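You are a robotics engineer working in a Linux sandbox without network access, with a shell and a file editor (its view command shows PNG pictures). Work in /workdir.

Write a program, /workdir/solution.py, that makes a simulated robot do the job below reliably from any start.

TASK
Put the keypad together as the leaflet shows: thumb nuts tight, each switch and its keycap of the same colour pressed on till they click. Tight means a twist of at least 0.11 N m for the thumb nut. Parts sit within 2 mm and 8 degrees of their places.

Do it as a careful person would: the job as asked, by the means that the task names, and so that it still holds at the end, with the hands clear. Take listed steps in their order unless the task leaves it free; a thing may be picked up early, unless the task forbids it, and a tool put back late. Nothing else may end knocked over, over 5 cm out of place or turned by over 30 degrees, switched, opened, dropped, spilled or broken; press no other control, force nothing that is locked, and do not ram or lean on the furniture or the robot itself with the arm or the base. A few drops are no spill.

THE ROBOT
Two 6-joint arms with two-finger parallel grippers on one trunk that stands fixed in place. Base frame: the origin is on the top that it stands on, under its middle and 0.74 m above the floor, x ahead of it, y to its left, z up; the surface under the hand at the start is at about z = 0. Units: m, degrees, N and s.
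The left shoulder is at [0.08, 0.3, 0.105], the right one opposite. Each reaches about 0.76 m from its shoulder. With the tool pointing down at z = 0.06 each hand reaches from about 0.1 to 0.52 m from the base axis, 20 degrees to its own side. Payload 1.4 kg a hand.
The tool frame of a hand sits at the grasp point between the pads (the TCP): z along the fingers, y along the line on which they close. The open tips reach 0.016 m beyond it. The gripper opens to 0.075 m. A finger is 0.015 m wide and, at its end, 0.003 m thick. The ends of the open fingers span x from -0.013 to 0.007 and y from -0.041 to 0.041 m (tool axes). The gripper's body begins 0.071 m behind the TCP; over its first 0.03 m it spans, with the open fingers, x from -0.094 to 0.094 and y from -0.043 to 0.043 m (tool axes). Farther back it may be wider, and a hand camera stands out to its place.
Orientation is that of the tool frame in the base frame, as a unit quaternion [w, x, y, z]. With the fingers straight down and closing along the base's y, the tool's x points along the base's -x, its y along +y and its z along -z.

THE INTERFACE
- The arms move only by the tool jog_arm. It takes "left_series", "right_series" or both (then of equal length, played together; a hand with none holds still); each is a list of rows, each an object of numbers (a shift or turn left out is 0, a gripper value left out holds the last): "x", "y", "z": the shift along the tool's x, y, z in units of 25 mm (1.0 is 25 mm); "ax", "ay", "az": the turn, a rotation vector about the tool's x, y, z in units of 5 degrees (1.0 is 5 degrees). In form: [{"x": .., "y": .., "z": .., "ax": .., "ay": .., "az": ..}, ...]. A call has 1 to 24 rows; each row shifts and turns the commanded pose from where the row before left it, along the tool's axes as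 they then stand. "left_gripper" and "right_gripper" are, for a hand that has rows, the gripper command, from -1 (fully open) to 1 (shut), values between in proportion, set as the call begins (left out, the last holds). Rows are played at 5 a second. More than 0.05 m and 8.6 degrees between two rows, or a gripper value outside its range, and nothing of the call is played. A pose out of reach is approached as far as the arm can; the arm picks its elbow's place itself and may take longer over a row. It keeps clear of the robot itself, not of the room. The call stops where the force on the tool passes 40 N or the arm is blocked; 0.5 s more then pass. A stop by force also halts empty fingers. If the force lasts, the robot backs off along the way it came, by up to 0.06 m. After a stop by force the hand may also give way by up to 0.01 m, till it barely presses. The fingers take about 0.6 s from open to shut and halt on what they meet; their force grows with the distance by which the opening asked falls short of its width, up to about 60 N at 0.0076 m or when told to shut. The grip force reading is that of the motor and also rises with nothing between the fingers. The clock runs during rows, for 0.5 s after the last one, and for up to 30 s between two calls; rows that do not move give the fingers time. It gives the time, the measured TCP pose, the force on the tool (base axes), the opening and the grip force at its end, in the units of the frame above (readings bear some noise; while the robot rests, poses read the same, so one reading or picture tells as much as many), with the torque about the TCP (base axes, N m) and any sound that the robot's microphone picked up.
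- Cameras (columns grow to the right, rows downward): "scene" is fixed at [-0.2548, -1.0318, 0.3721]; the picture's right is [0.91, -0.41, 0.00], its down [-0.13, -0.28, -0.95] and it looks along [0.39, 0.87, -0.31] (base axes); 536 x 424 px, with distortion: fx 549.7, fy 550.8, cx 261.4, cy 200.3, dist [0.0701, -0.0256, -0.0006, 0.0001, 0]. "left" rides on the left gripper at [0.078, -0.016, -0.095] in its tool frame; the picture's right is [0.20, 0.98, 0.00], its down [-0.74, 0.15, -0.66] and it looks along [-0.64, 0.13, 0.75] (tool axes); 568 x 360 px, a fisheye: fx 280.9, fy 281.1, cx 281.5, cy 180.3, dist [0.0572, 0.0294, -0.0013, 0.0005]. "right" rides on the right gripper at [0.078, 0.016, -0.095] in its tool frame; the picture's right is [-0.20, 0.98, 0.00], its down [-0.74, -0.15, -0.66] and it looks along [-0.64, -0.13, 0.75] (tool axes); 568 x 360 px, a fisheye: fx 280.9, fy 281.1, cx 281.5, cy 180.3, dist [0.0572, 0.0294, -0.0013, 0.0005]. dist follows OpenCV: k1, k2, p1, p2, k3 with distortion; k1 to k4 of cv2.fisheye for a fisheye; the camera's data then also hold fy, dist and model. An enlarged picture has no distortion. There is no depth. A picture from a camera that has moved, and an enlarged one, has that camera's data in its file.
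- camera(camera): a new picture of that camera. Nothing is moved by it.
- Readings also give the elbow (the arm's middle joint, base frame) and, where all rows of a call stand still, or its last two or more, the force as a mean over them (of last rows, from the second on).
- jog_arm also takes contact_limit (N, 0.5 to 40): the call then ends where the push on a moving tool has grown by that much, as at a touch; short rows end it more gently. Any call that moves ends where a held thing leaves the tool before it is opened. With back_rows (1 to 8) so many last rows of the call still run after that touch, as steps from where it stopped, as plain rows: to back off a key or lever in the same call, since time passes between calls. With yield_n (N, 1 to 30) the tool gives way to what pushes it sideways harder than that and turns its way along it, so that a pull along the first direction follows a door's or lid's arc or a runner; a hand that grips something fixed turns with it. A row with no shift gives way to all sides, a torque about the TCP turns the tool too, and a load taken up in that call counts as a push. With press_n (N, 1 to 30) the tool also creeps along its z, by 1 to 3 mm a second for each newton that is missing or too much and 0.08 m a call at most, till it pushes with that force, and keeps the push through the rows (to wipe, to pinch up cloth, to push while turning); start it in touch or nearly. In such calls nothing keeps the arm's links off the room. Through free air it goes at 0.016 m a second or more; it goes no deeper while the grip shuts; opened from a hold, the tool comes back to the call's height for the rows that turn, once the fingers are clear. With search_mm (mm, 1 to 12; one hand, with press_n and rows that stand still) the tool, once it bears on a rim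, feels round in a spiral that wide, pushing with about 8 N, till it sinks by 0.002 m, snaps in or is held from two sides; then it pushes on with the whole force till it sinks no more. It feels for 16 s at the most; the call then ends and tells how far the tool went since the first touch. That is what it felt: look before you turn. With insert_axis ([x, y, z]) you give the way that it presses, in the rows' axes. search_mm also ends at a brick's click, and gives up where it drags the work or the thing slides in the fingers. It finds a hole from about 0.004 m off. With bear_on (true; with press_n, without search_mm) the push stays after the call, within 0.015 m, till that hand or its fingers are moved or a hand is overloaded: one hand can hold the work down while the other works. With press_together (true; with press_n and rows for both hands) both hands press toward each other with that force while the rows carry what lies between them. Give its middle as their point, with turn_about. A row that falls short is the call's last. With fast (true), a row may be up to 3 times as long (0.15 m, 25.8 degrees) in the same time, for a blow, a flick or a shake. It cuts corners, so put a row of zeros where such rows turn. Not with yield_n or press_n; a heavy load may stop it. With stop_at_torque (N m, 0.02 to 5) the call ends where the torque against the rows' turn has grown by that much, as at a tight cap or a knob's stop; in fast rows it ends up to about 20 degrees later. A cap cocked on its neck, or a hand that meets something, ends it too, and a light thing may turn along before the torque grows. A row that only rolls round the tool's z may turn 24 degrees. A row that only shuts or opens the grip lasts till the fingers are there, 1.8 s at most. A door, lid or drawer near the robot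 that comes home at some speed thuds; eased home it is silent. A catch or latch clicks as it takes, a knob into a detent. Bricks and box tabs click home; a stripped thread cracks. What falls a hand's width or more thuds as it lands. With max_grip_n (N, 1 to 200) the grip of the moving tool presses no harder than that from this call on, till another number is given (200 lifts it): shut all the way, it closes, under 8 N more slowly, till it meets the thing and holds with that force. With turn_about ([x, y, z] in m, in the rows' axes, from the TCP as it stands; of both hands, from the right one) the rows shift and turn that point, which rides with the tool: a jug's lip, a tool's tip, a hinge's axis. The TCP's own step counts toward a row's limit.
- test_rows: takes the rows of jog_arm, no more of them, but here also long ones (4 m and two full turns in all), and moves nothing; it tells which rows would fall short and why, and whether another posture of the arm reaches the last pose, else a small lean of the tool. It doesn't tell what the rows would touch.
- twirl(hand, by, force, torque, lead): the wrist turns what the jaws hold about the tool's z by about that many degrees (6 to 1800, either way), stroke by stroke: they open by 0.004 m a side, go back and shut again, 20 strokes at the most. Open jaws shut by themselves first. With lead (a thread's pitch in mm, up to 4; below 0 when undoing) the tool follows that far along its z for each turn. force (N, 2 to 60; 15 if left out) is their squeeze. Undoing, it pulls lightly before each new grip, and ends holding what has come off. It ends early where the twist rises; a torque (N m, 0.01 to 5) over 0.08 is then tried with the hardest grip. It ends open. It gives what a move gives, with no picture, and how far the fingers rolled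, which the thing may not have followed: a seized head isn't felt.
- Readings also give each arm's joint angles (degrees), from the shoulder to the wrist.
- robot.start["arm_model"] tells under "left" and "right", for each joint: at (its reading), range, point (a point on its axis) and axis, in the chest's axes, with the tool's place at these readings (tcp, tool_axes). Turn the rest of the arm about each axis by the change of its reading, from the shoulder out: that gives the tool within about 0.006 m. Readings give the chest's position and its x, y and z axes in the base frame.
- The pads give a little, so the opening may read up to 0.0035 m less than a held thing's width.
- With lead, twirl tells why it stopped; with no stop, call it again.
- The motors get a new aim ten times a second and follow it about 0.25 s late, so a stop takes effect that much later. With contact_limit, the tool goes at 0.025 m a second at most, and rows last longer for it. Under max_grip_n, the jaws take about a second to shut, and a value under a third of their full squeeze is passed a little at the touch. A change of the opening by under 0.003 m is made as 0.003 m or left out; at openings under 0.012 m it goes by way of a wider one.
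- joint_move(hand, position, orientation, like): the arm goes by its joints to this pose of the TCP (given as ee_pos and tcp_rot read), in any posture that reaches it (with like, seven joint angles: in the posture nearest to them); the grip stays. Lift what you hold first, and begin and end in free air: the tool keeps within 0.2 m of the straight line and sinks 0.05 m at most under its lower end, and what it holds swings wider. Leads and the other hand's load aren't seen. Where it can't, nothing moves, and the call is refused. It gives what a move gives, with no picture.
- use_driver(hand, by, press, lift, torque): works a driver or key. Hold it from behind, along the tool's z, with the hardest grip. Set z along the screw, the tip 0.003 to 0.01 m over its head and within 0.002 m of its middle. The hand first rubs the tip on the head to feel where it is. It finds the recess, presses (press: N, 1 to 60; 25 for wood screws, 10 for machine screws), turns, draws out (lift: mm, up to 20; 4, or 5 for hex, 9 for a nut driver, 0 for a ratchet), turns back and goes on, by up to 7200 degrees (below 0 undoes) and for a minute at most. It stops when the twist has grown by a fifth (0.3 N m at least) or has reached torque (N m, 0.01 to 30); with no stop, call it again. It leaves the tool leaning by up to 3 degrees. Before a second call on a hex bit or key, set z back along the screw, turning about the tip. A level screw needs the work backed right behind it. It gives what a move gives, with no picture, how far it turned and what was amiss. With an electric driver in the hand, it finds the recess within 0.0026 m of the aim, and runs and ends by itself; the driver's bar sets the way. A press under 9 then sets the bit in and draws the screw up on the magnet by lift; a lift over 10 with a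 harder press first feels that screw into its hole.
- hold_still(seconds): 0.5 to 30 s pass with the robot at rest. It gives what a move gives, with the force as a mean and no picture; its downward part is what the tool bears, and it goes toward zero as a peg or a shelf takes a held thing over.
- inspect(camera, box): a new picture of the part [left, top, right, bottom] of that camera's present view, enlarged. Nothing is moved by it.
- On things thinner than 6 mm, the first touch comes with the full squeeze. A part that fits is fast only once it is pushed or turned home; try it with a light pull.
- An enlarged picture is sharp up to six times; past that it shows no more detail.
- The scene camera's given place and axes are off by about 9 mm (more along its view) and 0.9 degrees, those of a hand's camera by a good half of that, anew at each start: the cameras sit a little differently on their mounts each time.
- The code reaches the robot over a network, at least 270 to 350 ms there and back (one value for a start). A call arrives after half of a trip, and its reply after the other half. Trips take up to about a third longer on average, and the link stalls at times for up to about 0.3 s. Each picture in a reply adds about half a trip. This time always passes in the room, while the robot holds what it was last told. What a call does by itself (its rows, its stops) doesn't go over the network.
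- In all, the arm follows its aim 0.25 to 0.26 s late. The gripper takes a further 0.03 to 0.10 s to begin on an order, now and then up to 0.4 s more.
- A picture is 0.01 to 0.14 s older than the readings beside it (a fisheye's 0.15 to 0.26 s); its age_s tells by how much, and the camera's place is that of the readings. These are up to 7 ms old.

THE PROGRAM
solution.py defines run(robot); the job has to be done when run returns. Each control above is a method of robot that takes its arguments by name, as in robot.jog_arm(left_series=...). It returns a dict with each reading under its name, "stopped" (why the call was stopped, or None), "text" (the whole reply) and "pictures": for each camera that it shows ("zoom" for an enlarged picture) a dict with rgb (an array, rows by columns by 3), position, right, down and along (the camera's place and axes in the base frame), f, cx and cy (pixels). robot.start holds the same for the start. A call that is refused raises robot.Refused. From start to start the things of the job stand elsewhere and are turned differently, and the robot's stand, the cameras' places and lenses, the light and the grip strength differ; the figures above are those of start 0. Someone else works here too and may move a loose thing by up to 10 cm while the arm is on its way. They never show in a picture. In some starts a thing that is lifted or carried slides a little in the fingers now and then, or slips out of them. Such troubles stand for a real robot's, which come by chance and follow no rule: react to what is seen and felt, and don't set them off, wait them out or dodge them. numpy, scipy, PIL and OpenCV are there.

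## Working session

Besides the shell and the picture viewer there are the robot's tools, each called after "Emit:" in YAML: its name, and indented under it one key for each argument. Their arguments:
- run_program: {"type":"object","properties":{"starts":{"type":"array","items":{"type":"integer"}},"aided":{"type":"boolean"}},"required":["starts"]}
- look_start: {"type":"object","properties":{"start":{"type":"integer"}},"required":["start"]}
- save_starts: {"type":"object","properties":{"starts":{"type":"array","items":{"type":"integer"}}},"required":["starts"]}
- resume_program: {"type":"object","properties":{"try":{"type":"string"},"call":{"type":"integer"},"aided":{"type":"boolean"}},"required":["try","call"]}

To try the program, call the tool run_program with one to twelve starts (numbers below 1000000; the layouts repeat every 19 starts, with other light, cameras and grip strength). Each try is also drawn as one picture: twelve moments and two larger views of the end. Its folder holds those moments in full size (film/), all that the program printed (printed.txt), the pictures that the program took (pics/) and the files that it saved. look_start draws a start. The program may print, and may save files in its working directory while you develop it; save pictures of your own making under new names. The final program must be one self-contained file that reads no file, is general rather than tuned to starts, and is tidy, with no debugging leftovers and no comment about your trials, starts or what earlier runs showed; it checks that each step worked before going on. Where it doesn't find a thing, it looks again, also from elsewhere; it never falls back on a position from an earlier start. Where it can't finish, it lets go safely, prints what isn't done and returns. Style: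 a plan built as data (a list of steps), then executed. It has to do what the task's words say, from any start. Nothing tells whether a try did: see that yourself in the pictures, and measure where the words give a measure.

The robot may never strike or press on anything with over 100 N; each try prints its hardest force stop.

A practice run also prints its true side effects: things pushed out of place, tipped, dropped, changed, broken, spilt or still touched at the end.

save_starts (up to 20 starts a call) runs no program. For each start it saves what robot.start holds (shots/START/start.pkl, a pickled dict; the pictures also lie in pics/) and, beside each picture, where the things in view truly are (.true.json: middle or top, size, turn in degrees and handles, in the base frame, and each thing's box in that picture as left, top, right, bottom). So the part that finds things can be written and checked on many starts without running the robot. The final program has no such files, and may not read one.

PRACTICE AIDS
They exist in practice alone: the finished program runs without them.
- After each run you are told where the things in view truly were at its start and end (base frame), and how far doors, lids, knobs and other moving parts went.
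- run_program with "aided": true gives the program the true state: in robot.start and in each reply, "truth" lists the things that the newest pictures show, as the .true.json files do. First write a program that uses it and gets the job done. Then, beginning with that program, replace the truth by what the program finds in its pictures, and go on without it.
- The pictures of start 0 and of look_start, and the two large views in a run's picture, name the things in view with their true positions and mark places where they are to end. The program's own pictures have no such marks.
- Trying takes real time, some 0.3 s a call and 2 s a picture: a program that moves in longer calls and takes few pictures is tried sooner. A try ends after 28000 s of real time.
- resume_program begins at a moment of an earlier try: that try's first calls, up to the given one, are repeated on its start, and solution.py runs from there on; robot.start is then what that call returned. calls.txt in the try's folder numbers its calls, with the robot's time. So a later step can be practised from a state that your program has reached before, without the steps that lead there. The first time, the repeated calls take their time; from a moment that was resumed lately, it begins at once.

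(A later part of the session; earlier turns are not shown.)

```bash
cd /workdir && cat src/c_fit.py src/d_chain.py src/e_arm.py
```

```text
# ---------------------------------------------------------------- pictures and pose fitting

class View:
    """A picture with its lens and the camera's pose (eye) in the base frame."""

    def __init__(self, picture, eye):
        self.rgb = np.ascontiguousarray(picture["rgb"]) if "rgb" in picture else None
        self.eye = eye
        self.f = np.array([picture["f"], picture.get("fy", picture["f"])])
        self.c = np.array([picture["cx"], picture["cy"]])
        self.lens = picture.get("model") if "dist" in picture else None
        self.dist = np.asarray(picture.get("dist", ()), float)
        self.cues, self._channels, self.colours = {}, {}, None

    @property
    def size(self):
        return np.array(self.rgb.shape[1::-1])

    def project(self, points):
        """Pixels of points of the base frame."""
        P = apply(inv(self.eye), points)
        if self.lens == "fisheye":
            r = np.hypot(P[..., 0], P[..., 1]) + 1e-12
            a = np.arctan2(r, P[..., 2])
            bent = a * np.polyval(np.r_[self.dist[::-1], 1], np.minimum(a, 1.5) ** 2)
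            return P[..., :2] * (bent / r)[..., None] * self.f + self.c
        flat = P[..., :2] / np.maximum(P[..., 2:], 1e-3)
        if self.lens:
            r2 = np.minimum((flat ** 2).sum(-1, keepdims=True), 1.0)
            flat = flat * (1 + self.dist[0] * r2 + self.dist[1] * r2 ** 2)
        return flat * self.f + self.c

    def rays(self, pixels):
        """Directions, in the base frame, in which these pixels look."""
        flat = ((np.asarray(pixels, float) - self.c) / self.f).reshape(-1, 1, 2)
        if self.lens:
            lens = cv2.fisheye if self.lens == "fisheye" else cv2
            flat = lens.undistortPoints(flat, np.eye(3), self.dist)
        rays = unit(np.c_[flat.reshape(-1, 2), np.ones(len(flat))]) @ self.eye[:3, :3].T
        return rays.reshape(np.shape(pixels)[:-1] + (3,))

    def on_level(self, pixels, z):
        """Where the rays of these pixels meet the level z."""
        rays = self.rays(pixels)
        reach = (z - self.eye[2, 3]) / np.minimum(rays[..., 2:], -1e-3)
        return self.eye[:3, 3] + rays * reach

    def inside(self, pixels, margin=0):
        return np.all((pixels >= margin) & (pixels <= self.size - 1 - margin), axis=-1)

    def scale(self, point):
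        """Pixels per metre at a point."""
        return self.f[0] / max(apply(inv(self.eye), point)[2], 0.01)

    def channels(self, blur):
        """Brightness, two colour differences and the cue pictures, smoothed."""
        key = blur, tuple(map(id, self.cues.values()))
        if key not in self._channels:
            r, g, b = self.rgb.astype(np.float32).transpose(2, 0, 1)
            layers = [(r + g + b) / 3, 0.8 * (r - g), 0.7 * ((r + g) / 2 - b), *self.cues.values()]
            self._channels[key] = [cv2.GaussianBlur(np.float32(a), (0, 0), blur) for a in layers]
        return self._channels[key]


@dataclass
class Fit:
    """A fitted pose, the share of its visible edges that were found, and its uncertainty."""
    T: np.ndarray
    score: float = 0.0
    seen: float = 0.0
    cov: np.ndarray = field(default_factory=lambda: np.eye(6))


def visible_edges(view, shape, T, hiders):
    """Indices of the shape's edge points that show in the view, and which of them are outline."""
    eye = apply(inv(T), view.eye[:3, 3])
    toward = unit(eye - shape.points)
    f1, f2 = (toward * shape.n1).sum(1), (toward * shape.n2).sum(1)
    outline = (f1 > 0) != (f2 > 0)
    shown = outline | (~shape.smooth & (f1 > 0.05) & (f2 > 0.05))
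    shown &= np.abs((toward * shape.tangents).sum(1)) < 0.97
    index = np.flatnonzero(shown & view.inside(view.project(apply(T, shape.points)), 4))
    index = index[~shape.hides(eye, shape.points[index])]
    for other, where in hiders:
        back = inv(where)
        index = index[~other.hides(apply(back, view.eye[:3, 3]), apply(back @ T, shape.points[index]))]
    return index, outline[index] | shape.painted[index]


def edge_profiles(view, shape, T, index, outline, reach, use_cues):
    """Edge strength across each edge point: its pixel, the normal, the offsets and the strengths."""
    P = apply(T, shape.points[index])
    pixel = view.project(P)
    along = unit(view.project(P + 1e-4 * shape.tangents[index] @ T[:3, :3].T) - pixel)
    across = along[:, ::-1] * (1, -1)
    outward = view.project(P + 1e-4 * shape.out[index] @ T[:3, :3].T) - pixel
    across *= np.where((across * outward).sum(1) < 0, -1, 1)[:, None]
    stride = 1.0 if reach <= 12 else 2.0 if reach <= 30 else 3.0
    offsets = np.arange(-np.ceil(reach / stride) - 2, np.ceil(reach / stride) + 3) * stride
    grid = pixel[:, None] + offsets[None, :, None] * across[:, None]
    grids = [np.float32(grid + k * 1.5 * stride * along[:, None]) for k in (-1, 0, 1)]
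    layers = view.channels(0.8 * stride)[:None if use_cues else 3]
    values = np.array([sum(cv2.remap(a, g, None, cv2.INTER_LINEAR, borderMode=cv2.BORDER_REPLICATE)
                           for g in grids) / 3 for a in layers])
    drop = values[:, :, :-2] - values[:, :, 2:]
    level = values[0].mean(1, keepdims=True) + 25
    strength = np.sqrt((drop[:3] ** 2).sum(0)) / level
    cue = np.where(outline, shape.cue[index], "")
    for name, sign in (("light", 1), ("dark", -1)):
        strength[cue == name] *= sign * drop[0][cue == name] > 0
    for name, fall in zip(view.cues if use_cues else (), drop[3:]):
        strength[cue == name] = 0.6 * fall[cue == name].clip(0)
    return pixel, across, offsets[1:-1], strength


def edge_peaks(offsets, strength):
    """Local maxima of the profiles: their places to a fraction of a pixel and their weights."""
    left, middle, right = strength[:, :-2], strength[:, 1:-1], strength[:, 2:]
    peak = (middle >= left) & (middle > right) & (middle > 0.02)
    fraction = 0.5 * (left - right) / np.minimum(left - 2 * middle + right, -1e-9)
    place = offsets[1:-1] + (offsets[1] - offsets[0]) * fraction.clip(-0.5, 0.5)
    return place, np.where(peak, middle ** 2 / (middle ** 2 + 0.06 ** 2), 0)


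def fit_shape(views, shape, T, reaches, hiders=(), prior=None):
    """Draw the shape onto the edges in the views, searching so far (mm) round by round.

    prior is (pose, spreads of x, y, z in m, spreads of the turns about them in degrees).
    """
    T0, spread_p, spread_r = prior or (T, (0.03,) * 3, (30,) * 3)
    stiffness = np.diag(1 / np.r_[spread_p, np.multiply(spread_r, DEG)] ** 2)
    result = Fit(T)
    for reach_mm in reaches:
        found = []
        for view in views:
            index, outline = visible_edges(view, shape, T, hiders)
            if len(index):
                scale = view.scale(apply(T, shape.points[index].mean(0)))
                reach = float(np.clip(reach_mm * MM * scale, 2.5, 75))
                pixel, across, *profiles = edge_profiles(view, shape, T, index, outline, reach, reach > 5)
                found.append((view, index, reach, pixel, across, *edge_peaks(*profiles)))
        if not found:
            return Fit(T)
        for sharpness in (0.6, 0.45, 0.33, 0.25):
            centre = apply(T, shape.middle)
            H, hits, total = stiffness.copy(), 0.0, 0.0
            g = stiffness @ np.r_[apply(T0, shape.middle) - centre, rotvec(T0[:3, :3] @ T[:3, :3].T)]
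            for view, index, reach, pixel, across, place, merit in found:
                P = apply(T, shape.points[index])
                miss = place - ((view.project(P) - pixel) * across).sum(1)[:, None]
                width = max(reach * sharpness, 0.8)
                best = np.arange(len(P)), (merit * np.exp(-0.5 * (miss / (1.5 * width)) ** 2)).argmax(1)
                miss, weight = miss[best], shape.weight[index]
                pull = weight * merit[best] / (1 + (miss / width) ** 2) ** 2 / max(width, 1.5) ** 2
                C = apply(inv(view.eye), P)
                grad = across * view.f / C[:, 2:]
                grad = np.c_[grad, -(grad * C[:, :2]).sum(1) / C[:, 2]] @ view.eye[:3, :3].T
                J = np.c_[grad, np.cross(P - centre, grad)]
                H += J.T @ (J * pull[:, None])
                g += J.T @ (pull * miss)
                hits += weight @ (merit[best] * np.exp(-0.5 * (miss / 1.5) ** 2))
                total += weight.sum()
            step = np.linalg.solve(H, g)
            T = pose(p=centre + step[:3]) @ pose(rot(step[3:])) @ pose(p=-centre) @ T
        result = Fit(T, hits / total, total, np.linalg.inv(H))
    return result


def cover(view, placed, margin=0):
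    """Which pixels the given shapes, each with its pose, cover."""
    mask = np.zeros(view.size[::-1], np.uint8)
    for shape, T in placed:
        for solid in shape.solids:
            corners = apply(T, solid[2])
            points = np.vstack([corners, ((corners[:, None] + corners) / 2).reshape(-1, 3)]) if view.lens else corners
            cv2.fillConvexPoly(mask, cv2.convexHull(np.int32(view.project(points).clip(-3000, 3000))), 1)
    return cv2.dilate(mask, np.ones((2 * margin + 1,) * 2, np.uint8)) > 0


def overhead(view, centre, half, grain):
    """The view's picture as if its camera looked straight down, at grain metres a pixel."""
    height, count = view.eye[2, 3] - centre[2], int(2 * half / grain)
    corner = (view.eye[:2, 3] - centre[:2]) * (1, -1) / grain + (count - 1) / 2
    flat = View({"f": height / grain, "cx": corner[0], "cy": corner[1]},
                pose(np.diag([1.0, -1, -1]), view.eye[:3, 3]))
    points = flat.on_level(np.stack(np.meshgrid(np.arange(count), np.arange(count)), -1), centre[2])
    pixels = view.project(points)
    blur = 0.4 * grain * view.scale(centre)
    source = cv2.GaussianBlur(view.rgb, (0, 0), blur) if blur > 0.6 else view.rgb
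    flat.rgb = cv2.remap(source, np.float32(pixels), None, cv2.INTER_LINEAR, borderMode=cv2.BORDER_REPLICATE)
    clear = np.uint8(~cover(view, view.hiders, 3))
    flat.valid = (cv2.remap(clear, np.float32(pixels), None, cv2.INTER_NEAREST) > 0) & view.inside(pixels, 3)
    return flat


def edge_field(flat, blur):
    """Edge directions as complex numbers of twice their angle, faint edges counting less."""
    layers = flat.channels(0.8)[:3]
    total = sum((cv2.Sobel(a, -1, 1, 0) + 1j * cv2.Sobel(a, -1, 0, 1)) ** 2 for a in layers)
    total = total / (4 * (cv2.GaussianBlur(layers[0], (0, 0), 3) + 25)) ** 2
    total = np.complex64(total / (np.abs(total) + 0.07 ** 2) * flat.valid)
    pairs = total.view(np.float32).reshape(total.shape + (2,))
    return cv2.GaussianBlur(pairs, (0, 0), blur)


def match_shape(flat, shape, T, turns, allowed, count=4):
    """The likeliest poses of a level shape in an overhead view, with its middle on an allowed pixel."""
    index, _ = visible_edges(flat, shape, T, ())
    P, centre = apply(T, shape.points[index]), apply(T, shape.middle)
    middle = flat.project(centre)
    places = (flat.project(P) - middle) @ (1, 1j)
    across = (flat.project(P + 1e-4 * shape.tangents[index] @ T[:3, :3].T) - middle) @ (1, 1j) - places
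    across = -across ** 2 / np.abs(across) ** 2 * shape.weight[index] / shape.weight[index].sum()
    field_ = edge_field(flat, 1.2)
    spectrum = cv2.dft(field_)
    size = len(field_)
    found = []
    for degrees, scale in itertools.product(turns, (0.88, 0.94, 1.0, 1.06, 1.13)):
        spin = np.exp(-1j * degrees * DEG)
        spots = places * spin * scale
        template = np.zeros((size, size), np.complex64)
        np.add.at(template, (np.rint(spots.imag).astype(int) % size, np.rint(spots.real).astype(int) % size),
                  across * spin ** 2)
        product = cv2.mulSpectrums(spectrum, cv2.dft(template.view(np.float32).reshape(size, size, 2)), 0,
                                   conjB=True)
        scores = cv2.idft(product, flags=cv2.DFT_SCALE)[..., 0] * allowed
        for _ in range(2):
            _, score, _, pixel = cv2.minMaxLoc(scores)
            cv2.circle(scores, pixel, 4, 0, -1)
            level = flat.eye[2, 3] - (flat.eye[2, 3] - centre[2]) / scale
            found.append((score, pose(p=flat.on_level(pixel, level)) @ turn(Z, degrees) @ pose(p=-centre) @ T))
    best = []
    for score, T in sorted(found, key=lambda item: -item[0]):
        pixel = flat.project(apply(T, shape.middle))
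        if all(norm(pixel - other) > 4 or gap(T, B)[1] > 20 for _, B, other in best):
            best.append((score, T, pixel))
            if len(best) == count:
                break
    return [T for score, T, _ in best if score > 0]


# ---------------------------------------------------------------- kinematics

JOINTS = [0, 1, 3, 4, 5, 6]


class Chain:
    """One arm's joints: base, shoulder, elbow, wrist pitch, wrist lean and roll, in degrees."""

    def __init__(self, model, chest):
        self.at = np.array(model["at"])[JOINTS]
        self.low, self.high = np.array(model["range"])[JOINTS].T
        self.points = np.array(model["point"])[JOINTS] + chest
        self.axes = unit(np.array(model["axis"])[JOINTS])
        self.tool = pose(Rotation.from_matrix(np.transpose(model["tool_axes"])).as_matrix(),
                         np.add(model["tcp"], chest))
        self.foot = self.points[0] * (1, 1, 0)
        wrist = self.points[5] + self.axes[5] * ((self.points[4] - self.points[5]) @ self.axes[5])
        self.wrist = apply(inv(self.tool), wrist)
        self.shoulder = norm(self.points[1, :2] - self.foot[:2]), self.points[1, 2]
        self.links = np.linalg.norm(np.diff(np.vstack([self.points[1:4], wrist]), axis=0), axis=1)
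        outward = unit((wrist - self.foot) * (1, 1, 0))
        self.signs = np.sign([self.axes[0] @ Z, 1, 1, 1, self.axes[4] @ outward,
                              self.axes[5] @ self.tool[:3, 2]])
        self.zero = self._bends(self.tool)

    def frames(self, q):
        """The tool's pose, and the joints' points and axes."""
        R, t, points, axes = np.eye(3), np.zeros(3), [], []
        for point, axis, change in zip(self.points, self.axes, (q - self.at) * DEG):
            points.append(R @ point + t)
            axes.append(R @ axis)
            step = rot(axes[-1] * change)
            R, t = step @ R, step @ (t - points[-1]) + points[-1]
        return pose(R, t) @ self.tool, np.array(points), np.array(axes)

    def forward(self, q):
        return self.frames(q)[0]

    def _bends(self, T):
        wrist = apply(T, self.wrist) - self.foot
        base = np.arctan2(wrist[1], wrist[0])
        x, _, z = (rot(-base * Z) @ T[:3, :3]).T
        pitch = np.arctan2(-z[0], -z[2])
        upper, fore, hand = self.links
        ahead = np.hypot(*wrist[:2]) + hand * np.sin(pitch) - self.shoulder[0]
        up = wrist[2] + hand * np.cos(pitch) - self.shoulder[1]
        span = np.hypot(ahead, up)
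        if not abs(upper - fore) < span < upper + fore:
            return None
        elbow = np.pi - np.arccos((upper ** 2 + fore ** 2 - span ** 2) / (2 * upper * fore))
        shoulder = np.arctan2(ahead, up) - np.arctan2(fore * np.sin(elbow), upper + fore * np.cos(elbow))
< truncated lines 295-313 >
...:3, 3] - self.foot)[:2]), 0.2)
        return q - np.eye(6)[1] * self.signs[1] * height / reach / DEG


# ---------------------------------------------------------------- the arms

class Trouble(Exception):
    """A step went wrong in a way that may be mended by trying again."""


DOWN = np.diag([-1.0, 1, -1])
WIDEST = 0.075
TIP = 0.016
STILL = {"z": 0}

# What the readings miss, as a mean and a spread: the joints' zeros (degrees), the sag of five joints,
# a turn (degrees) and a shift (mm) of the arm's foot, and a turn and a shift of the hand.
ERROR_MEAN = np.array([0, 0.2, 0.3, -1, 0, 0, 0.15, -0.08, 0.71, 0.83, 1.26, 0, -1.45, 0,
                       0, 0, 0, 0, 0, 0, 0, 0, 0])
ERROR_SPREAD = np.array([0.35, 0.3, 0.3, 3.5, 2.5, 3, 0.03, 0.06, 0.1, 0.1, 0.3, 0.25, 0.2, 0.25,
                         4, 4, 2, 0.2, 0.2, 0.5, 1.5, 0.8, 0.6])


def eye_of(picture):
    axes = np.transpose([picture["right"], picture["down"], picture["along"]])
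    return pose(Rotation.from_matrix(axes).as_matrix(), picture["position"])


def row_between(A, B):
    step = inv(A) @ B
    values = np.r_[step[:3, 3] / 0.025, rotvec(step[:3, :3]) / DEG / 5]
    return dict(zip(("x", "y", "z", "ax", "ay", "az"), values.tolist()))


class HandView(View):
    """A picture from a hand's camera, placed by the arm's readings."""

    def __init__(self, picture, arm):
        super().__init__(picture, None)
        self.arm, self.read, self.q, self.carried = arm, arm.read, arm.q, arm.carried()
        self.refresh()

    def refresh(self):
        """Take up what has since been learnt about the arm's errors."""
        self.tool = self.arm.corrected(self.read, self.q)
        self.eye, self.hiders = self.tool @ self.arm.mount, [(shape, self.tool @ T) for shape, T in self.carried]

    def empty_handed(self):
        """The same view with the fingers alone taken to hide things."""
        view = copy.copy(self)
        view.hiders, view.cues = self.hiders[:1], {}
        return view


class Link:
    """The robot, its newest readings and the snaps that it has heard."""

    def __init__(self, robot):
        self.robot, self.readings, self.snaps = robot, dict(robot.start), 0

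    def call(self, control, **arguments):
        try:
            reply = getattr(self.robot, control)(**arguments)
        except self.robot.Refused as refusal:
            raise Trouble(f"{control} was refused: {refusal}") from None
        self.readings.update(reply)
        self.snaps += any(line.startswith("heard") and ("snap" in line or "click" in line)
                          for line in reply["text"].splitlines())
        return reply


class Arm:
    """One arm. Its poses are corrected for what the readings miss, unless they are called read."""

    def __init__(self, link, name):
        start = link.robot.start
        self.link, self.name, self.side = link, name, 1 if name == "left" else -1
        self.chain = Chain(start["arm_model"][name], np.array(start["chest position"]))
        self.lens = start["pictures"][name]
        self.stated_mount = self.mount = inv(self.read) @ eye_of(self.lens)
        self.errors, self._at_start = ERROR_MEAN.copy(), 0.0
        self._at_start = self.leverage(self.chain.at)[:3, :14]
        self.part, self.grip, self.grip_score = None, None, 0.0
        self.mount_known, self.parking = False, self.q
        self.blind_spot = cover(self.camera(), [(jaws(13), self.pose)], 14)

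    # ---- readings

    @property
    def read(self):
        w, x, y, z = self.link.readings[self.name + "_tcp_rot"]
        return pose(Rotation.from_quat([x, y, z, w]).as_matrix(), self.link.readings[self.name + "_ee_pos"])

    @property
    def q(self):
        return np.array(self.link.readings[self.name + "_joint angles"])[JOINTS]

    @property
    def opening(self):
        return self.link.readings[self.name + "_grip_width"]

    @property
    def force(self):
        return np.array(self.link.readings[self.name + "_ft_force"])

    @property
    def twist(self):
        """The torque on the tool about the vertical."""
        return self.link.readings[self.name + "_torque"][2]

    @property
    def pose(self):
        return self.corrected(self.read, self.q)

    def station(self, azimuth, radius, height, roll=0):
        """A pose with the tool pointing down; angles count outward, away from the other arm."""
        around = rot(Z * self.side * azimuth * DEG)
        return pose(rot(Z * self.side * roll * DEG) @ around @ DOWN, self.chain.foot + around @ (radius, 0, height))

    def leverage(self, q):
        """How each of the errors shifts and turns the tool at these joint angles."""
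        T, points, axes = self.chain.frames(q)
        p, R, same, none = T[:3, 3], T[:3, :3], np.eye(3), np.zeros((3, 3))
        joints = np.vstack([np.cross(axes, p - points).T, axes.T]) * DEG
        load = 10 * (np.cross(apply(T, (-0.03, 0, -0.09)) - points, -Z) * axes).sum(1)
        columns = np.hstack([joints, (joints * load)[:, 1:],
                             np.vstack([np.cross(same, p - self.chain.foot).T, same]) * DEG,
                             np.vstack([same, none]) * MM, np.vstack([none, R]) * DEG, np.vstack([R, none]) * MM])
        columns[:3, :14] -= self._at_start
        return columns

    def corrected(self, read, q):
        error = self.leverage(q) @ self.errors
        return pose(rot(error[3:]) @ read[:3, :3], read[:3, 3] + error[:3])

    def to_read(self, T, q):
        """What the readings are when the tool is at T, with the joints near q."""
        error = self.leverage(q) @ self.errors
        return pose(rot(-error[3:]) @ T[:3, :3], T[:3, 3] - error[:3])

    def joints(self, T, margin=3.0):
        """Joint angles that bring the tool to T, or None."""
        q = self.chain.solve(T, margin - 12)
        for last in (margin - 3, margin):
            q = q if q is None else self.chain.solve(self.to_read(T, q), last)
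        return q

    # ---- motion

    def play(self, rows, may_stop=False, **options):
        """Play rows. A stop is a trouble unless it may stop; then it tells whether it did."""
        for first in range(0, len(rows), 24):
            reply = self.link.call("jog_arm", **{self.name + "_series": rows[first:first + 24]}, **options)
            if reply["stopped"] and may_stop:
                return True
            if reply["stopped"]:
                raise Trouble(f"the {self.name} arm was {reply['stopped']}")
        return False

    def trace(self, poses, rest=0, **options):
        """Go through these read poses, taking the first one for where the tool stands."""
        return self.play([row_between(*pair) for pair in zip(poses, poses[1:])] + [STILL] * rest, **options)

    def aim(self, T):
        """The read pose that brings the tool to T."""
        q = self.joints(T, -3)
        if q is None:
            raise Trouble(f"a pose is out of the {self.name} arm's reach")
        return self.to_read(T, q)

    def move(self, T, step=0.02, **options):
        """Go straight toward a pose, by as much as the readings say is missing."""
        start, goal = self.read, self.aim(T)
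        distance, degrees = gap(start, goal)
        count = int(max(distance / step, degrees / 6)) + 1
        return self.trace([blend(start, goal, k / count) for k in range(count + 1)], **options)

    def settle(self, T, within=0.6 * MM, tries=4):
        """Go to a pose and mend what the joints' friction leaves over."""
        owed = np.zeros(3)
        for count in range(tries):
            self.move(T, rest=1)
            distance, degrees = gap(self.pose, T)
            owed += (T - self.pose)[:3, 3] * (count > 0)
            if (distance < within and degrees < within / MM) or norm(owed) > 4 * MM:
                break

    def path(self, postures):
        """Read poses along the way by the joints from here through these postures."""
        poses, step = [self.chain.forward(self.q)], 0.03 if self.part else 0.045
        for a, b in zip([self.q] + postures, postures):
            for count in itertools.count(int(np.abs(b - a).max() / 12) + 1):
                leg = [self.chain.forward(a + (b - a) * k / count) for k in range(count + 1)]
                if np.all(np.max([gap(*pair) for pair in zip(leg, leg[1:])], 0) < (step, 8.4)):
                    break
            poses += leg[1:]
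        return poses

    def can_trace(self, poses):
        """Whether the robot itself finds these read poses within its reach and clear of its body."""
        poses = [poses[round(k)] for k in np.linspace(0, len(poses) - 1, min(len(poses), 25))]
        rows = [row_between(*pair) for pair in zip(poses, poses[1:])]
        return "fall short" not in self.link.call("test_rows", **{self.name + "_series": rows})["text"]

    def rise(self, height):
        """Go up by this much, swinging in where the arm can't go straight up."""
        goal = raised(self.pose, height)
        if self.joints(goal, 1) is None:
            self.trace(self.path([self.chain.lifted(self.q, height)]), rest=1)
        else:
            self.settle(goal, 0.2 * height, 3)

    def open(self, width):
        self.play([STILL], **{self.name + "_gripper": 1 - 2 * min(width / WIDEST, 1)})

    def shut(self, force):
        self.play([STILL] * 2, max_grip_n=force, **{self.name + "_gripper": 1})

    def wiggle(self, radius):
        """Go round in a level spiral and come back to its middle."""
        t = np.linspace(0, 1, 23)
        spiral = np.r_[radius * np.minimum(1.2 * t, 1) * np.exp(6j * np.pi * t), 0]
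        self.trace([shift(point.real, point.imag) @ self.read for point in spiral])

    def press(self, force, rows):
        """Push straight down with this force."""
        self.play([STILL] * rows, press_n=force, insert_axis=(-self.read[2, :3]).tolist())

    # ---- the hand's camera

    def camera(self, T=None):
        return View(self.lens, (self.pose if T is None else T) @ self.mount)

    def carried(self):
        """The shapes that ride with the tool, each with its pose in the tool frame."""
        return [(jaws(round(self.opening / MM)), np.eye(4))] + ([(self.part.shape, self.grip)] if self.part else [])

    def overlooks(self, T, points):
        """How well these points of the table would show from a tool pose, from 0 to 1."""
        camera = self.camera(T)
        pixels = camera.project(points)
        clear = cv2.remap(np.uint8(~self.blind_spot), np.float32(pixels), None, cv2.INTER_NEAREST)
        distance = np.linalg.norm(points - camera.eye[:3, 3], axis=-1)
        return clear * camera.inside(pixels, 18) * np.clip((0.56 - distance) / 0.18, 0, 1)

    def look(self, points=None, margin=0.0):
        """A picture: the whole view, or the part of it that shows these points with a margin (m)."""
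        if points is None:
            return HandView(self.link.call("camera", camera=self.name)["pictures"][self.name], self)
        camera, points = self.camera(), np.atleast_2d(points)
        pixels = camera.project(points).clip(0, camera.size)
        half = np.ptp(pixels, axis=0).max() / 2 + margin * camera.scale(points.mean(0))
        half = int(np.clip(half, 47, camera.size[1] // 2))
        middle = ((pixels.min(0) + pixels.max(0)) / 2).clip(half, camera.size - half).astype(int)
        box = [*(middle - half).tolist(), *(middle + half).tolist()]
        return HandView(self.link.call("inspect", camera=self.name, box=box)["pictures"]["zoom"], self)

    def find_mount(self):
        """Find where the camera truly sits, from the outlines of the fingers."""
        self.open(0.07)
        views = [self.look(apply(self.pose, (0, y, 0.006)), 0.024) for y in (-0.035, 0.035)]
        for view in views:
            view.eye = self.stated_mount
        shape, prior = jaws(round(self.opening / MM, 1)), (np.eye(4), (0.008,) * 3, (0.4,) * 3)
        fits = [fit_shape(views, shape, shift(d * MM, y * MM, d * MM), (5, 3, 1.5, 0.8, 0.4), prior=prior)
                for y in (-5, 0, 5) for d in (-6, 0, 6)]
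        best = max(fits, key=lambda fit: fit.score)
        if best.score > 0.35:
            self.mount, self.mount_known = inv(best.T) @ self.stated_mount, True


class Calibration:
    """Learns both arms' errors from things that are seen more than once, lie level or at a known height."""

    def __init__(self, arms):
        self.arms, self.sightings, self.places = arms, [], {}

    def add(self, view, fit, middle, key, height=None):
        """A fit of the thing known as key, with its middle in its own frame; with a height, it lies level there."""
        to_tool = inv(view.tool)
        point, R = apply(fit.T, middle), to_tool[:3, :3]
        self.places.setdefault(key, point)
        ray = (point - view.eye[:3, 3]) * (0.1 * norm(point - view.eye[:3, 3]) if height is None else 0.004)
        spread = R @ (4 * fit.cov[:3, :3] + np.eye(3) * (0.8 * MM) ** 2 + np.outer(ray, ray)) @ R.T
        tilt = np.inf if height is None else np.sqrt(2 * np.trace(fit.cov[3:5, 3:5]) + (0.3 * DEG) ** 2)
        self.sightings.append((view.arm, view.read, view.arm.leverage(view.q), key, apply(to_tool, point),
                               R @ fit.T[:3, 2], np.linalg.inv(np.linalg.cholesky(spread)), tilt,
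                               None if height is None else height + middle[2]))
        for _ in range(2):
            self._adjust()

    def _adjust(self):
        count = len(ERROR_MEAN)
        spot = {key: 2 * count + 3 * k for k, key in enumerate(self.places)}
        H = np.diag(np.r_[np.tile(ERROR_SPREAD ** -2, 2), np.ones(3 * len(spot))])
        g = np.zeros(len(H))
        g[:2 * count] = np.concatenate([(ERROR_MEAN - arm.errors) / ERROR_SPREAD ** 2 for arm in self.arms])
        for arm, read, leverage, key, point, up, whiten, tilt, height in self.sightings:
            error = leverage @ arm.errors
            R = rot(error[3:]) @ read[:3, :3]
            lever, up, whiten = R @ point, R @ up, whiten @ R.T
            place, moves = read[:3, 3] + error[:3] + lever, leverage[:3] + np.cross(leverage[3:].T, lever).T
            J, miss = np.zeros((6, count + 3)), np.zeros(6)
            J[:3], miss[:3] = whiten @ np.c_[moves, -np.eye(3)], whiten @ (self.places[key] - place)
            J[3:5, :count], miss[3:5] = np.cross(leverage[3:].T, up).T[:2] / tilt, -up[:2] / tilt
            if height is not None:
                J[5, :count], miss[5] = moves[2] / MM, (height - place[2]) / MM
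            trust = 1 / (1 + np.repeat([norm(miss[:3]), norm(miss[3:5]), miss[5]], (3, 2, 1)) ** 2 / 9)
            index = np.r_[self.arms.index(arm) * count + np.arange(count), spot[key] + np.arange(3)]
            H[np.ix_(index, index)] += J.T @ (J * trust[:, None])
            g[index] += J.T @ (trust * miss)
        step = np.linalg.solve(H, g)
        for k, arm in enumerate(self.arms):
            arm.errors += step[k * count:(k + 1) * count]
        for key, first in spot.items():
            self.places[key] = self.places[key] + step[first:first + 3]
```

```bash
cd /workdir && sed -n 45,80p src/d_chain.py; cat src/f_find.py src/g_room.py
```

```text
        pitch = np.arctan2(-z[0], -z[2])
        upper, fore, hand = self.links
        ahead = np.hypot(*wrist[:2]) + hand * np.sin(pitch) - self.shoulder[0]
        up = wrist[2] + hand * np.cos(pitch) - self.shoulder[1]
        span = np.hypot(ahead, up)
        if not abs(upper - fore) < span < upper + fore:
            return None
        elbow = np.pi - np.arccos((upper ** 2 + fore ** 2 - span ** 2) / (2 * upper * fore))
        shoulder = np.arctan2(ahead, up) - np.arctan2(fore * np.sin(elbow), upper + fore * np.cos(elbow))
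        back = rot(pitch * Y) @ -X
        roll = np.arctan2(np.cross(back, x) @ z, back @ x)
        return np.array([base, shoulder, elbow, pitch - shoulder - elbow, np.arcsin(z[1]), roll]) / DEG

    def solve(self, T, margin=0.0):
        """Joint angles for a tool pose, or None where they would not keep the margin to their stops."""
        bends = self._bends(T)
        if bends is None:
            return None
        middle = (self.low + self.high) / 2
        q = middle + wrap(self.at + self.signs * (bends - self.zero) - middle)
        return q if self.slack(q) >= margin else None

    def slack(self, q):
        return min((q - self.low).min(), (self.high - q).min())

    def lifted(self, q, height):
        """The posture swung up at the shoulder till the tool is about this much higher."""
        reach = max(norm((self.forward(q)[:3, 3] - self.foot)[:2]), 0.2)
        return q - np.eye(6)[1] * self.signs[1] * height / reach / DEG


# ---------------------------------------------------------------- finding things in pictures

HUES = {"red": 2, "orange": 23, "yellow": 47, "green": 133, "blue": 225, "purple": 277, "brass": 39}
USUAL_SCORE = {"case": 0.8, "board": 0.85, "plate": 0.85, "nut": 0.78, "switch": 0.72, "keycap": 0.9}
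HUE_BANDS = ((-25, 13), (13, 70), (105, 160), (200, 250), (250, 310))


def colours(view):
    """Hue (degrees), saturation and greenness of each pixel."""
    if view.colours is None:
        rgb = cv2.GaussianBlur(view.rgb, (0, 0), 0.6 if view.lens else 1.2).astype(np.float32) + 3
        hue, saturation, _ = cv2.cvtColor(rgb / 258, cv2.COLOR_RGB2HSV).transpose(2, 0, 1)
        view.colours = wrap(hue - 150) + 150, saturation, np.log(rgb[..., 1] ** 2 / rgb[..., 0] / rgb[..., 2])
    return view.colours


def tinted(view, low, high):
    """Which pixels have a strong colour within these hues."""
    hue, saturation, _ = colours(view)
    return (hue > low) & (hue <= high) & (saturation > np.where((hue > 15) & (hue < 70), 0.5, 0.42))


def set_tint(view, hue):
    """Mark the pixels of this hue that are more strongly coloured than the table and the trays."""
    hues, saturation, _ = colours(view)
    near = np.abs(hues - hue) < (19 if hue < 70 else 26)
    ground = saturation[near & (saturation < 0.46)]
    least = np.percentile(ground, 70) + 0.12 if len(ground) > 0.08 * near.size else 0
    view.cues["tint"] = np.float32(near & (saturation > np.clip(least, 0.33, 0.52)))


def blobs(view):
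    """Coloured patches as large as a small part would be: their hues and outlines."""
    found = []
    for band in HUE_BANDS:
        mask = tinted(view, *band) & ~cover(view, view.hiders)
        mask = cv2.morphologyEx(np.uint8(mask), cv2.MORPH_CLOSE, np.ones((3, 3), np.uint8))
        for outline in cv2.findContours(mask, cv2.RETR_EXTERNAL, cv2.CHAIN_APPROX_SIMPLE)[0]:
            if len(outline) < 4:
                continue
            outline = cv2.convexHull(outline)[:, 0]
            centre, sides, _ = cv2.minAreaRect(outline)
            place = view.on_level(np.array(centre), 0.009)
            distance = norm(place - view.eye[:3, 3])
            scale = view.f[0] / distance * MM
            if view.inside(outline, 6).all() and distance < 0.6 and 9 < max(sides) / scale < 36 and min(sides) / scale > 4.5:
                patch = cv2.fillConvexPoly(np.zeros_like(mask), outline, 1) & mask
                found.append((float(np.median(colours(view)[0][patch > 0])), outline))
    return found


def coloured_area(view, kind, T):
    """Which pixels the coloured body of a small part would fill."""
    mask = np.zeros(view.size[::-1], np.uint8)
    solids = SHAPES[kind].solids
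    for _, _, corners, cue in solids[::1 if apply(inv(T), view.eye[:3, 3])[2] > 5 * MM else -1]:
        pixels = np.int32(view.project(apply(T, corners)).clip(-3000, 3000) * 16)
        cv2.fillConvexPoly(mask, cv2.convexHull(pixels), int(cue == "tint"), shift=4)
    return mask


def outlines_of(mask, pixels_per_mm):
    """Convex outlines of a mask's patches, without slivers."""
    for operation, width in ((cv2.MORPH_OPEN, 0.9), (cv2.MORPH_CLOSE, 2.0)):
        mask = cv2.morphologyEx(mask, operation, np.ones((int(width * pixels_per_mm / 2) * 2 + 1,) * 2, np.uint8))
    return [cv2.convexHull(c)[:, 0] for c in cv2.findContours(mask, cv2.RETR_EXTERNAL, cv2.CHAIN_APPROX_SIMPLE)[0]]


@functools.lru_cache(None)
def silhouettes(kind):
    """Turns of a small part, and how far its colour reaches from its middle in 32 directions in each."""
    view = View({"rgb": np.zeros((120, 120, 3), np.uint8), "f": 1000, "cx": 60, "cy": 60}, shift(z=-0.25))
    turns, reaches = [], []
    for tilt in range(0, 181, 9):
        for side in range(0, 90, 90 if kind == "nut" else 10):
            R = rot(X * tilt * DEG) @ rot(Z * side * DEG)
            outlines = outlines_of(coloured_area(view, kind, pose(R, -R @ SHAPES[kind].middle)), 4)
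            for spin in range(0, 360, 10) if outlines else ():
                turns.append(rot(Z * spin * DEG) @ R)
                points = (np.vstack(outlines) - 60) / 4000 @ rot(Z * spin * DEG)[:2, :2].T
                reaches.append((points @ circle(2, sides=32).T).max(0))
    return np.array(turns), np.array(reaches)


def rough_poses(view, kind, outline, distance, count):
    """Poses in which the part has about this outline: upright first, then the best others."""
    rays = view.rays(outline)
    basis, ring = swing(Z, unit(rays.mean(0))), circle(2, sides=32)
    rays = rays @ basis
    reach = (rays[:, :2] / rays[:, 2:] @ ring.T).max(0)
    turns, reaches = silhouettes(kind)
    centred = np.eye(32) - ring @ ring.T / 16
    scale = (reaches @ centred @ reach / ((reaches @ centred) ** 2).sum(1) + 0.5 / distance) / 1.5
    misfit = np.linalg.norm((reaches * scale[:, None] - reach) @ centred, axis=1) / scale
    turns = basis @ turns
    chosen = [np.argmin(misfit + (turns[:, 2, 2] < 0.99))]
    for _ in range(count):
        chosen.append(np.argmin(misfit))
        misfit[turns[:, :, 2] @ turns[chosen[-1], :, 2] > 0.95] = np.inf
    poses = []
    for index in chosen:
        offset = ring.T @ (reach - scale[index] * reaches[index]) / 16
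        R = turns[index] if poses else swing(turns[index, :, 2], Z) @ turns[index]
        poses.append(pose(R, view.eye[:3, 3] + basis @ np.r_[offset, 1] / scale[index] - R @ SHAPES[kind].middle))
    return poses


def likeness(view, kind, fit):
    """How well a fit of a small part explains the picture's edges and colour; about 1 when it is right."""
    drawn = coloured_area(view, kind, fit.T) > 0
    around = cover(view, [(SHAPES[kind], fit.T)], int(2 * MM * view.scale(fit.T[:3, 3]))) & ~cover(view, view.hiders)
    shown = view.cues["tint"] > 0
    overlap = (drawn & shown & around).sum() / max(((drawn | shown) & around).sum(), 1)
    return fit.score / USUAL_SCORE[kind] * min(1.0, overlap / 0.78)


def recognise(view, hue, near, kinds=SMALL, hiders=()):
    """The small part of this hue that is nearest to a place in an enlarged picture: its kind and fit."""
    set_tint(view, hue)
    hiders, scale, pixel = hiders or view.hiders, view.scale(near) * MM, view.project(near)
    outlines = [outline for outline in outlines_of(np.uint8(view.cues["tint"]), scale)
                if 40 < cv2.contourArea(outline) / scale ** 2 < 800]
    kinds = [kind for kind in kinds if kind != "nut" or abs(hue - HUES["brass"]) < 22]
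    best = None, Fit(np.eye(4))
    if not outlines:
        return best
    outline = min(outlines, key=lambda points: norm(points.mean(0) - pixel))
    distance = norm(view.on_level(outline.mean(0), near[2]) - view.eye[:3, 3])
    starts = {kind: rough_poses(view, kind, outline, distance, 10) for kind in kinds}
    for rank, kind in itertools.product(range(11), kinds):
        if rank and kind == kinds[0] and best[1].score > 0.95 - 0.015 * rank:
            break
        fit = fit_shape([view], SHAPES[kind], starts[kind][rank], (2, 1, 0.6, 0.3), hiders)
        if fit.score / USUAL_SCORE[kind] > best[1].score:
            off_level = abs(apply(fit.T, SHAPES[kind].middle)[2] - near[2])
            fit.score = likeness(view, kind, fit) / (1 + (off_level / 0.06) ** 3)
            best = max(best, (kind, fit), key=lambda found: found[1].score)
    return best


def hue_of(view, kind, T):
    """The hue that a part shows where it is fitted."""
    hue, saturation, _ = colours(view)
    patch = cover(view, [(SHAPES[kind], T)]) & ~cover(view, view.hiders)
    patch &= saturation >= np.percentile(saturation[patch], 50)
    return float(np.median(hue[patch]))


def best_fit(view, shape, starts, reaches, hiders, spreads=None):
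    """The best of the fits from several poses; with spreads, each is held near the pose it began at."""
    fits = [fit_shape([view], shape, T, reaches, hiders, spreads and (T, *spreads)) for T in starts]
    return max(fits, key=lambda fit: fit.score * min(1.0, fit.seen / 30), default=Fit(np.eye(4)))


def match_long(view, kind, shape, T, reach, turns):
    """Rough poses of a long, level thing whose middle is within reach of where it is at T."""
    grain = max(1.25 * MM, reach / 100)
    flat = overhead(view, apply(T, shape.middle), reach + 0.09, grain)
    green = cv2.blur(np.float32(colours(flat)[2] > 0.25), (int(0.02 / grain),) * 2)
    away = np.linalg.norm(np.indices(green.shape) - len(green) / 2, axis=0) * grain
    return match_shape(flat, shape, T, turns, (away < reach) & (green > 0.4 if kind == "board" else green < 0.6))


# ---------------------------------------------------------------- the things and the room

class Thing:
    """A part of the keypad, and where it was last seen."""

    def __init__(self, kind, colour=None):
        self.kind, self.colour, self.shape = kind, colour, SHAPES[kind]
        self.hue = HUES.get(colour)
        self.sighting = self.key = self.case = self.site = None
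        self.found, self.score = False, 0.0

    def __str__(self):
        return f"{self.colour or ''} {self.kind}".strip()

    @property
    def T(self):
        if self.site is not None:
            return self.case.T @ self.site
        arm, read, q, in_tool = self.sighting
        tool = arm.corrected(read, q)
        T = tool @ in_tool
        ray = T[:3, 3] - (tool @ arm.mount)[:3, 3]
        if self.kind in SMALL and norm(ray) > 0.22:  # from afar, its size tells its distance less well than the table
            T = pose(p=ray * (TRAY / 2 - self.lowest(T)) / ray[2]) @ T
        return T

    def lowest(self, T):
        return apply(T, self.shape.corners)[:, 2].min()

    @property
    def middle(self):
        return apply(self.T, self.shape.middle)

    def seen(self, view, T, moved=False):
        self.sighting, self.found = (view.arm, view.read, view.q, inv(view.tool) @ T), True
        if moved or self.key is None:
            self.key = object()

    def left_by(self, arm):
        self.sighting, self.key = (arm, arm.read, arm.q, arm.grip), None

    def alike(self, T, like):
        """Of the poses in which the thing looks as it does at T, the one nearest to another."""
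        degrees = heading((inv(T) @ like)[:3, 0] + np.cross((inv(T) @ like)[:3, 1], Z))
        return T @ turn(Z, degrees - wrap(degrees, SYMMETRY[self.kind]))


SYMMETRY = {"case": 360, "board": 360, "plate": 180, "nut": 1e-3, "switch": 90, "keycap": 90}
CELL, CORNER, CELLS = 0.003, np.array([-0.3, -0.96]), (400, 640)
GROUND = np.dstack([np.moveaxis(np.indices(CELLS) + 0.5, 0, -1) * CELL + CORNER, np.zeros(CELLS)])
TRAY, STAND = 0.006, 0.014
LEAFLETS_FROM, LEAFLET_SLOPE = 0.41, 1.8
BLOCKED = 50.0


def cells(points):
    index = ((np.asarray(points)[..., :2] - CORNER) / CELL).astype(int).clip(0, np.array(CELLS) - 1)
    return index[..., 0], index[..., 1]


def stamp(layer, points, value):
    """Fill the cells under the hull of these points."""
    return cv2.fillConvexPoly(layer, cv2.convexHull(np.int32(np.transpose(cells(points)[::-1]))), float(value))


def under(points, margin=0.0):
    return widen(stamp(np.zeros(CELLS, np.uint8), points, 1), margin) > 0


def disc(radius):
    return cv2.getStructuringElement(cv2.MORPH_ELLIPSE, (2 * round(radius / CELL) + 1,) * 2)


def widen(layer, margin):
    return cv2.dilate(layer, disc(margin))


def without_specks(mask, radius):
    return cv2.morphologyEx(np.uint8(mask), cv2.MORPH_OPEN, disc(radius)) > 0


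class Room:
    """Heights of what stays where it is. What isn't green table or a tray is taken to stand in the way."""

    def __init__(self, arms):
        self.arms, self.views, self.first_seen = arms, [], {}
        self.floor = self.tall = self.bare = self.inside = None

    @staticmethod
    def ground_in(view):
        """For each cell: 0 where the view doesn't show it, 2 where it shows bare table, else 1."""
        greenness = colours(view)[2]
        picture = 1 + cv2.medianBlur(np.uint8((greenness > 0.29) & (greenness < 0.8)), 5)
        picture[cover(view, view.hiders, 4)] = 0
        near = np.linalg.norm(GROUND - view.eye[:3, 3], axis=-1) < 0.7
        return cv2.remap(picture, np.float32(view.project(GROUND)), None, cv2.INTER_NEAREST) * near

    def chart(self, things, afresh=False):
        for view in self.views:
            if afresh or not hasattr(view, "ground"):
                view.refresh()
                view.ground = self.ground_in(view)
        ground = np.max([view.ground for view in self.views], 0)
        green = ground == 2
        table = np.vstack([GROUND[without_specks(green, 0.02)][:, :2], [(0.38, 0.33), (0.38, -0.33)]])
        table = table[ConvexHull(table).vertices]
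        self.inside = under(np.vstack([table, table * (0, 1) + (CORNER[0], 0)]))

        self.floor, known = np.zeros(CELLS, np.float32), green.copy()
        for kind, thing in self.first_seen.items():
            if kind == "case":
                known |= under(apply(thing.T, thing.shape.corners), 0.02)
                continue
            T = thing.T @ turn(Z, 180 * (thing.T[0, 1] < 0))
            tray = under(apply(T, prism(oblong(215, 255, at=(0, -88)), 0, 0) * MM), 0.012) & ~green
            self.floor[without_specks(tray, 0.006)] = TRAY
            stamp(self.floor, apply(T, thing.shape.corners * (0.9, 0.4, 1)), STAND)
            known |= tray
        strange = without_specks(~known, 0.015)
        self.bare = self.inside & ~strange & (self.floor == 0)

        far = cv2.morphologyEx(np.uint8(strange & (GROUND[..., 0] > LEAFLETS_FROM)), cv2.MORPH_CLOSE, disc(0.03)) > 0
        count = np.cumsum(far, 0)
        depth = (count - np.maximum.accumulate(np.where(far, 0, count), 0)) * CELL
        least = np.where(strange, 0.05, 0).astype(np.float32)
        for thing in (thing for thing in things if thing.found):
            least[under(apply(thing.T, thing.shape.corners), 0.035)] = 0
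        for arm in self.arms:
            plate = under(arm.chain.foot + prism(oblong(76, 204), 0, 0) * MM)
            self.floor[plate], self.bare[plate], least[widen(np.uint8(plate), 0.02) > 0] = 0.02, False, 0
        self.tall = np.float32(np.where(self.inside, np.maximum(least, depth * LEAFLET_SLOPE), 9))


@functools.lru_cache(None)
def hand_points(opening_mm, side):
    """Points all over the fingers, the gripper's body and the camera, in the tool frame."""
    points = []
    for low, high in zip(np.array(FINGER), np.array(FINGER[1:])):
        for z, back, front, thick in (low, (low + high) / 2):
            for x in np.linspace(back, front, 2 + int((front - back) / 22)):
                across = (0, thick) if z > -12 else (thick,)
                points += [(x, sign * (opening_mm / 2 + y), z) for sign in (1, -1) for y in across]
    points += [(x, y, -62) for x in (-94, -60, -25, 8) for y in (-1, 0, 1) * np.array(max(43, opening_mm / 2 + 24))]
    points += [(x, y, z) for x, y in circle(64, (-44, 0), 6) for z in (-100, -150)]
    points += [(78 + x, -16 * side + y, -102 + z) for x, y in circle(40, sides=6) for z in (-14, 12)]
    return np.array(points + [(x, -8 * side, -112) for x in (10, 35)]) * MM


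def link_balls(joints, axes):
    """Balls (middles, radii) that fill an arm: its foot and upper arm first, then forearm and wrist."""
    shoulder, elbow, wrist = joints[1:4]
    above = unit(np.cross(wrist - elbow, axes[2])) * 0.03
    return (np.array([joints[0] * (1, 1, 0.6), *(shoulder + (elbow - shoulder) * k / 4 for k in range(5)),
                      *(elbow + (wrist - elbow) * k / 4 + above * (1 - k / 4) for k in range(1, 5)),
                      joints[4] + 0.035 * unit(joints[4] - joints[5] - axes[5] * (axes[5] @ (joints[4] - joints[5])))]),
            np.array([45, 48, 34, 34, 34, 48, 40, 36, 34, 38, 42]) * MM)


POLE = np.array([(0, 0, 0)] + [(0, 0, 0.05 * k) for k in range(1, 10)]), np.array([0.06] + [0.025] * 9)
AROUND = np.vstack([np.c_[circle(2, sides=8), np.zeros(8)], -Z])


class Space:
    """The room with the given things in it, for telling how safe an arm's posture is."""

    def __init__(self, room, things, margin=0.009):
        self.room, self.low = room, np.zeros(CELLS, np.float32)
        solids = [apply(T, solid[2]) for thing in things for T in [thing.T] for solid in thing.shape.solids]
        for corners in sorted(solids, key=lambda corners: corners[:, 2].max()):
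            stamp(self.low, corners, corners[:, 2].max())
        self.clearance = cv2.distanceTransform(np.uint8(room.bare & (self.low == 0)), cv2.DIST_L2, 5) * CELL
        self.low = np.maximum(self.low, room.floor)
        self.near_low = widen(np.where(self.low > TRAY * 1.5, self.low + 0.008, self.low), 0.006)
        self.tall, self.near_tall = widen(room.tall, margin), widen(room.tall, margin + 0.021)
        self.bodies = {}
        for arm, other in itertools.permutations(room.arms):
            balls = link_balls(*other.chain.frames(other.parking)[1:])
            hand = apply(other.chain.forward(other.parking), [(-0.044, 0, -0.1), (-0.04, 0, -0.04), (0.07, 0, -0.1)])
            self.bodies[arm] = np.vstack([POLE[0], balls[0], hand]), np.r_[POLE[1], balls[1], 0.05, 0.07, 0.035]

    def risk(self, arm, q, opening, load=None):
        """0 in free air, more when near or on something, over BLOCKED in something. load: points in the tool frame."""
        read, joints, axes = arm.chain.frames(q)
        middles, radii = link_balls(joints, axes)
        hand = hand_points(round(opening / MM), arm.side)
        hand = apply(arm.corrected(read, q), hand if load is None else np.vstack([hand, load]))
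        limbs = (middles[3:, None] + radii[3:, None, None] * AROUND).reshape(-1, 3)
        points = np.vstack([hand, limbs])
        at, z = cells(points), np.maximum(points[:, 2], 0)
        others = self.bodies[arm]
        room = min((cdist(points, others[0]) - others[1]).min(), (cdist(hand, middles[:5]) - radii[:5]).min())
        dug = max((self.low[at] - points[:, 2]).max(), 0) / MM
        hits = (self.tall[at] > z).sum() + max(dug - 7, 0) + max(0.012 - room, 0) / MM
        return (0.1 * (self.near_low[at] > z).sum() + 0.15 * (self.near_tall[at] > z).sum() + 2.5 * min(dug, 7)
                + 0.4 * np.clip((0.035 - room) / MM, 0, 23) + (BLOCKED + hits if hits > 0 else 0))

    def cost(self, arm, poses, opening, load=None):
        """How awkward the worst of these tool poses is; infinite if one can't be taken."""
        worst = 0.0
        for T in poses:
            q = arm.joints(T)
            risk = np.inf if q is None else self.risk(arm, q, opening, load)
            if risk >= BLOCKED:
                return np.inf
            worst = max(worst, risk + max(14 - arm.chain.slack(q), 0) / 4 + abs(q[5]) / 120)
        return worst

    def routes(self, arm, goal, opening, load=None):
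        """Lists of postures that lead safely to the goal posture, the better ones first."""
        start, chain = arm.q, arm.chain

        @functools.lru_cache(None)
        def risks(a, b):
            a, b = np.array(a), np.array(b)
            count = int(np.abs((b - a) * (1, 1, 1, 0.6, 0.6, 0.4)).max() / 2.5) + 1
            return [self.risk(arm, a + (b - a) * k / count, opening, load) for k in range(1, count + 1)]

        def drawn_in(q, radius, roll):
            via = arm.joints(arm.station(0, radius, 0.13), 0)
            return np.r_[q[0], via[1:5], roll]

        ends = [[], *([chain.lifted(start, h)] for h in (0.03, 0.07))]
        ways = [[[], [chain.lifted(goal, 0.03)], [chain.lifted(goal, 0.07)]]]
        ways += [[[drawn_in(start, radius, roll), drawn_in(goal, radius, roll), *last]
                  for roll in (start[5], goal[5], 0, 90, -90) for last in ([], [chain.lifted(goal, 0.05)])]
                 for radius in (0.26, 0.21, 0.32)]
        limit = max(BLOCKED - 1, self.risk(arm, start, opening, load) + 2)
        fair = 1 + max(self.risk(arm, q, opening, load) for q in (start, goal))
        rough = []
        for way in ways:
            for middle, first in itertools.product(way, ends):
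                route = [start, *first, *middle, goal]
                along = []
                for a, b in zip(route, route[1:]):
                    along += risks(tuple(a), tuple(b)) if max(along, default=0) <= limit else []
                if sum(along) <= 2 * fair and max(along) <= fair:
                    yield route[1:]
                elif max(along) <= limit:
                    rough.append((sum(along), route[1:]))
        yield from (route for _, route in sorted(rough, key=lambda item: item[0]))
```

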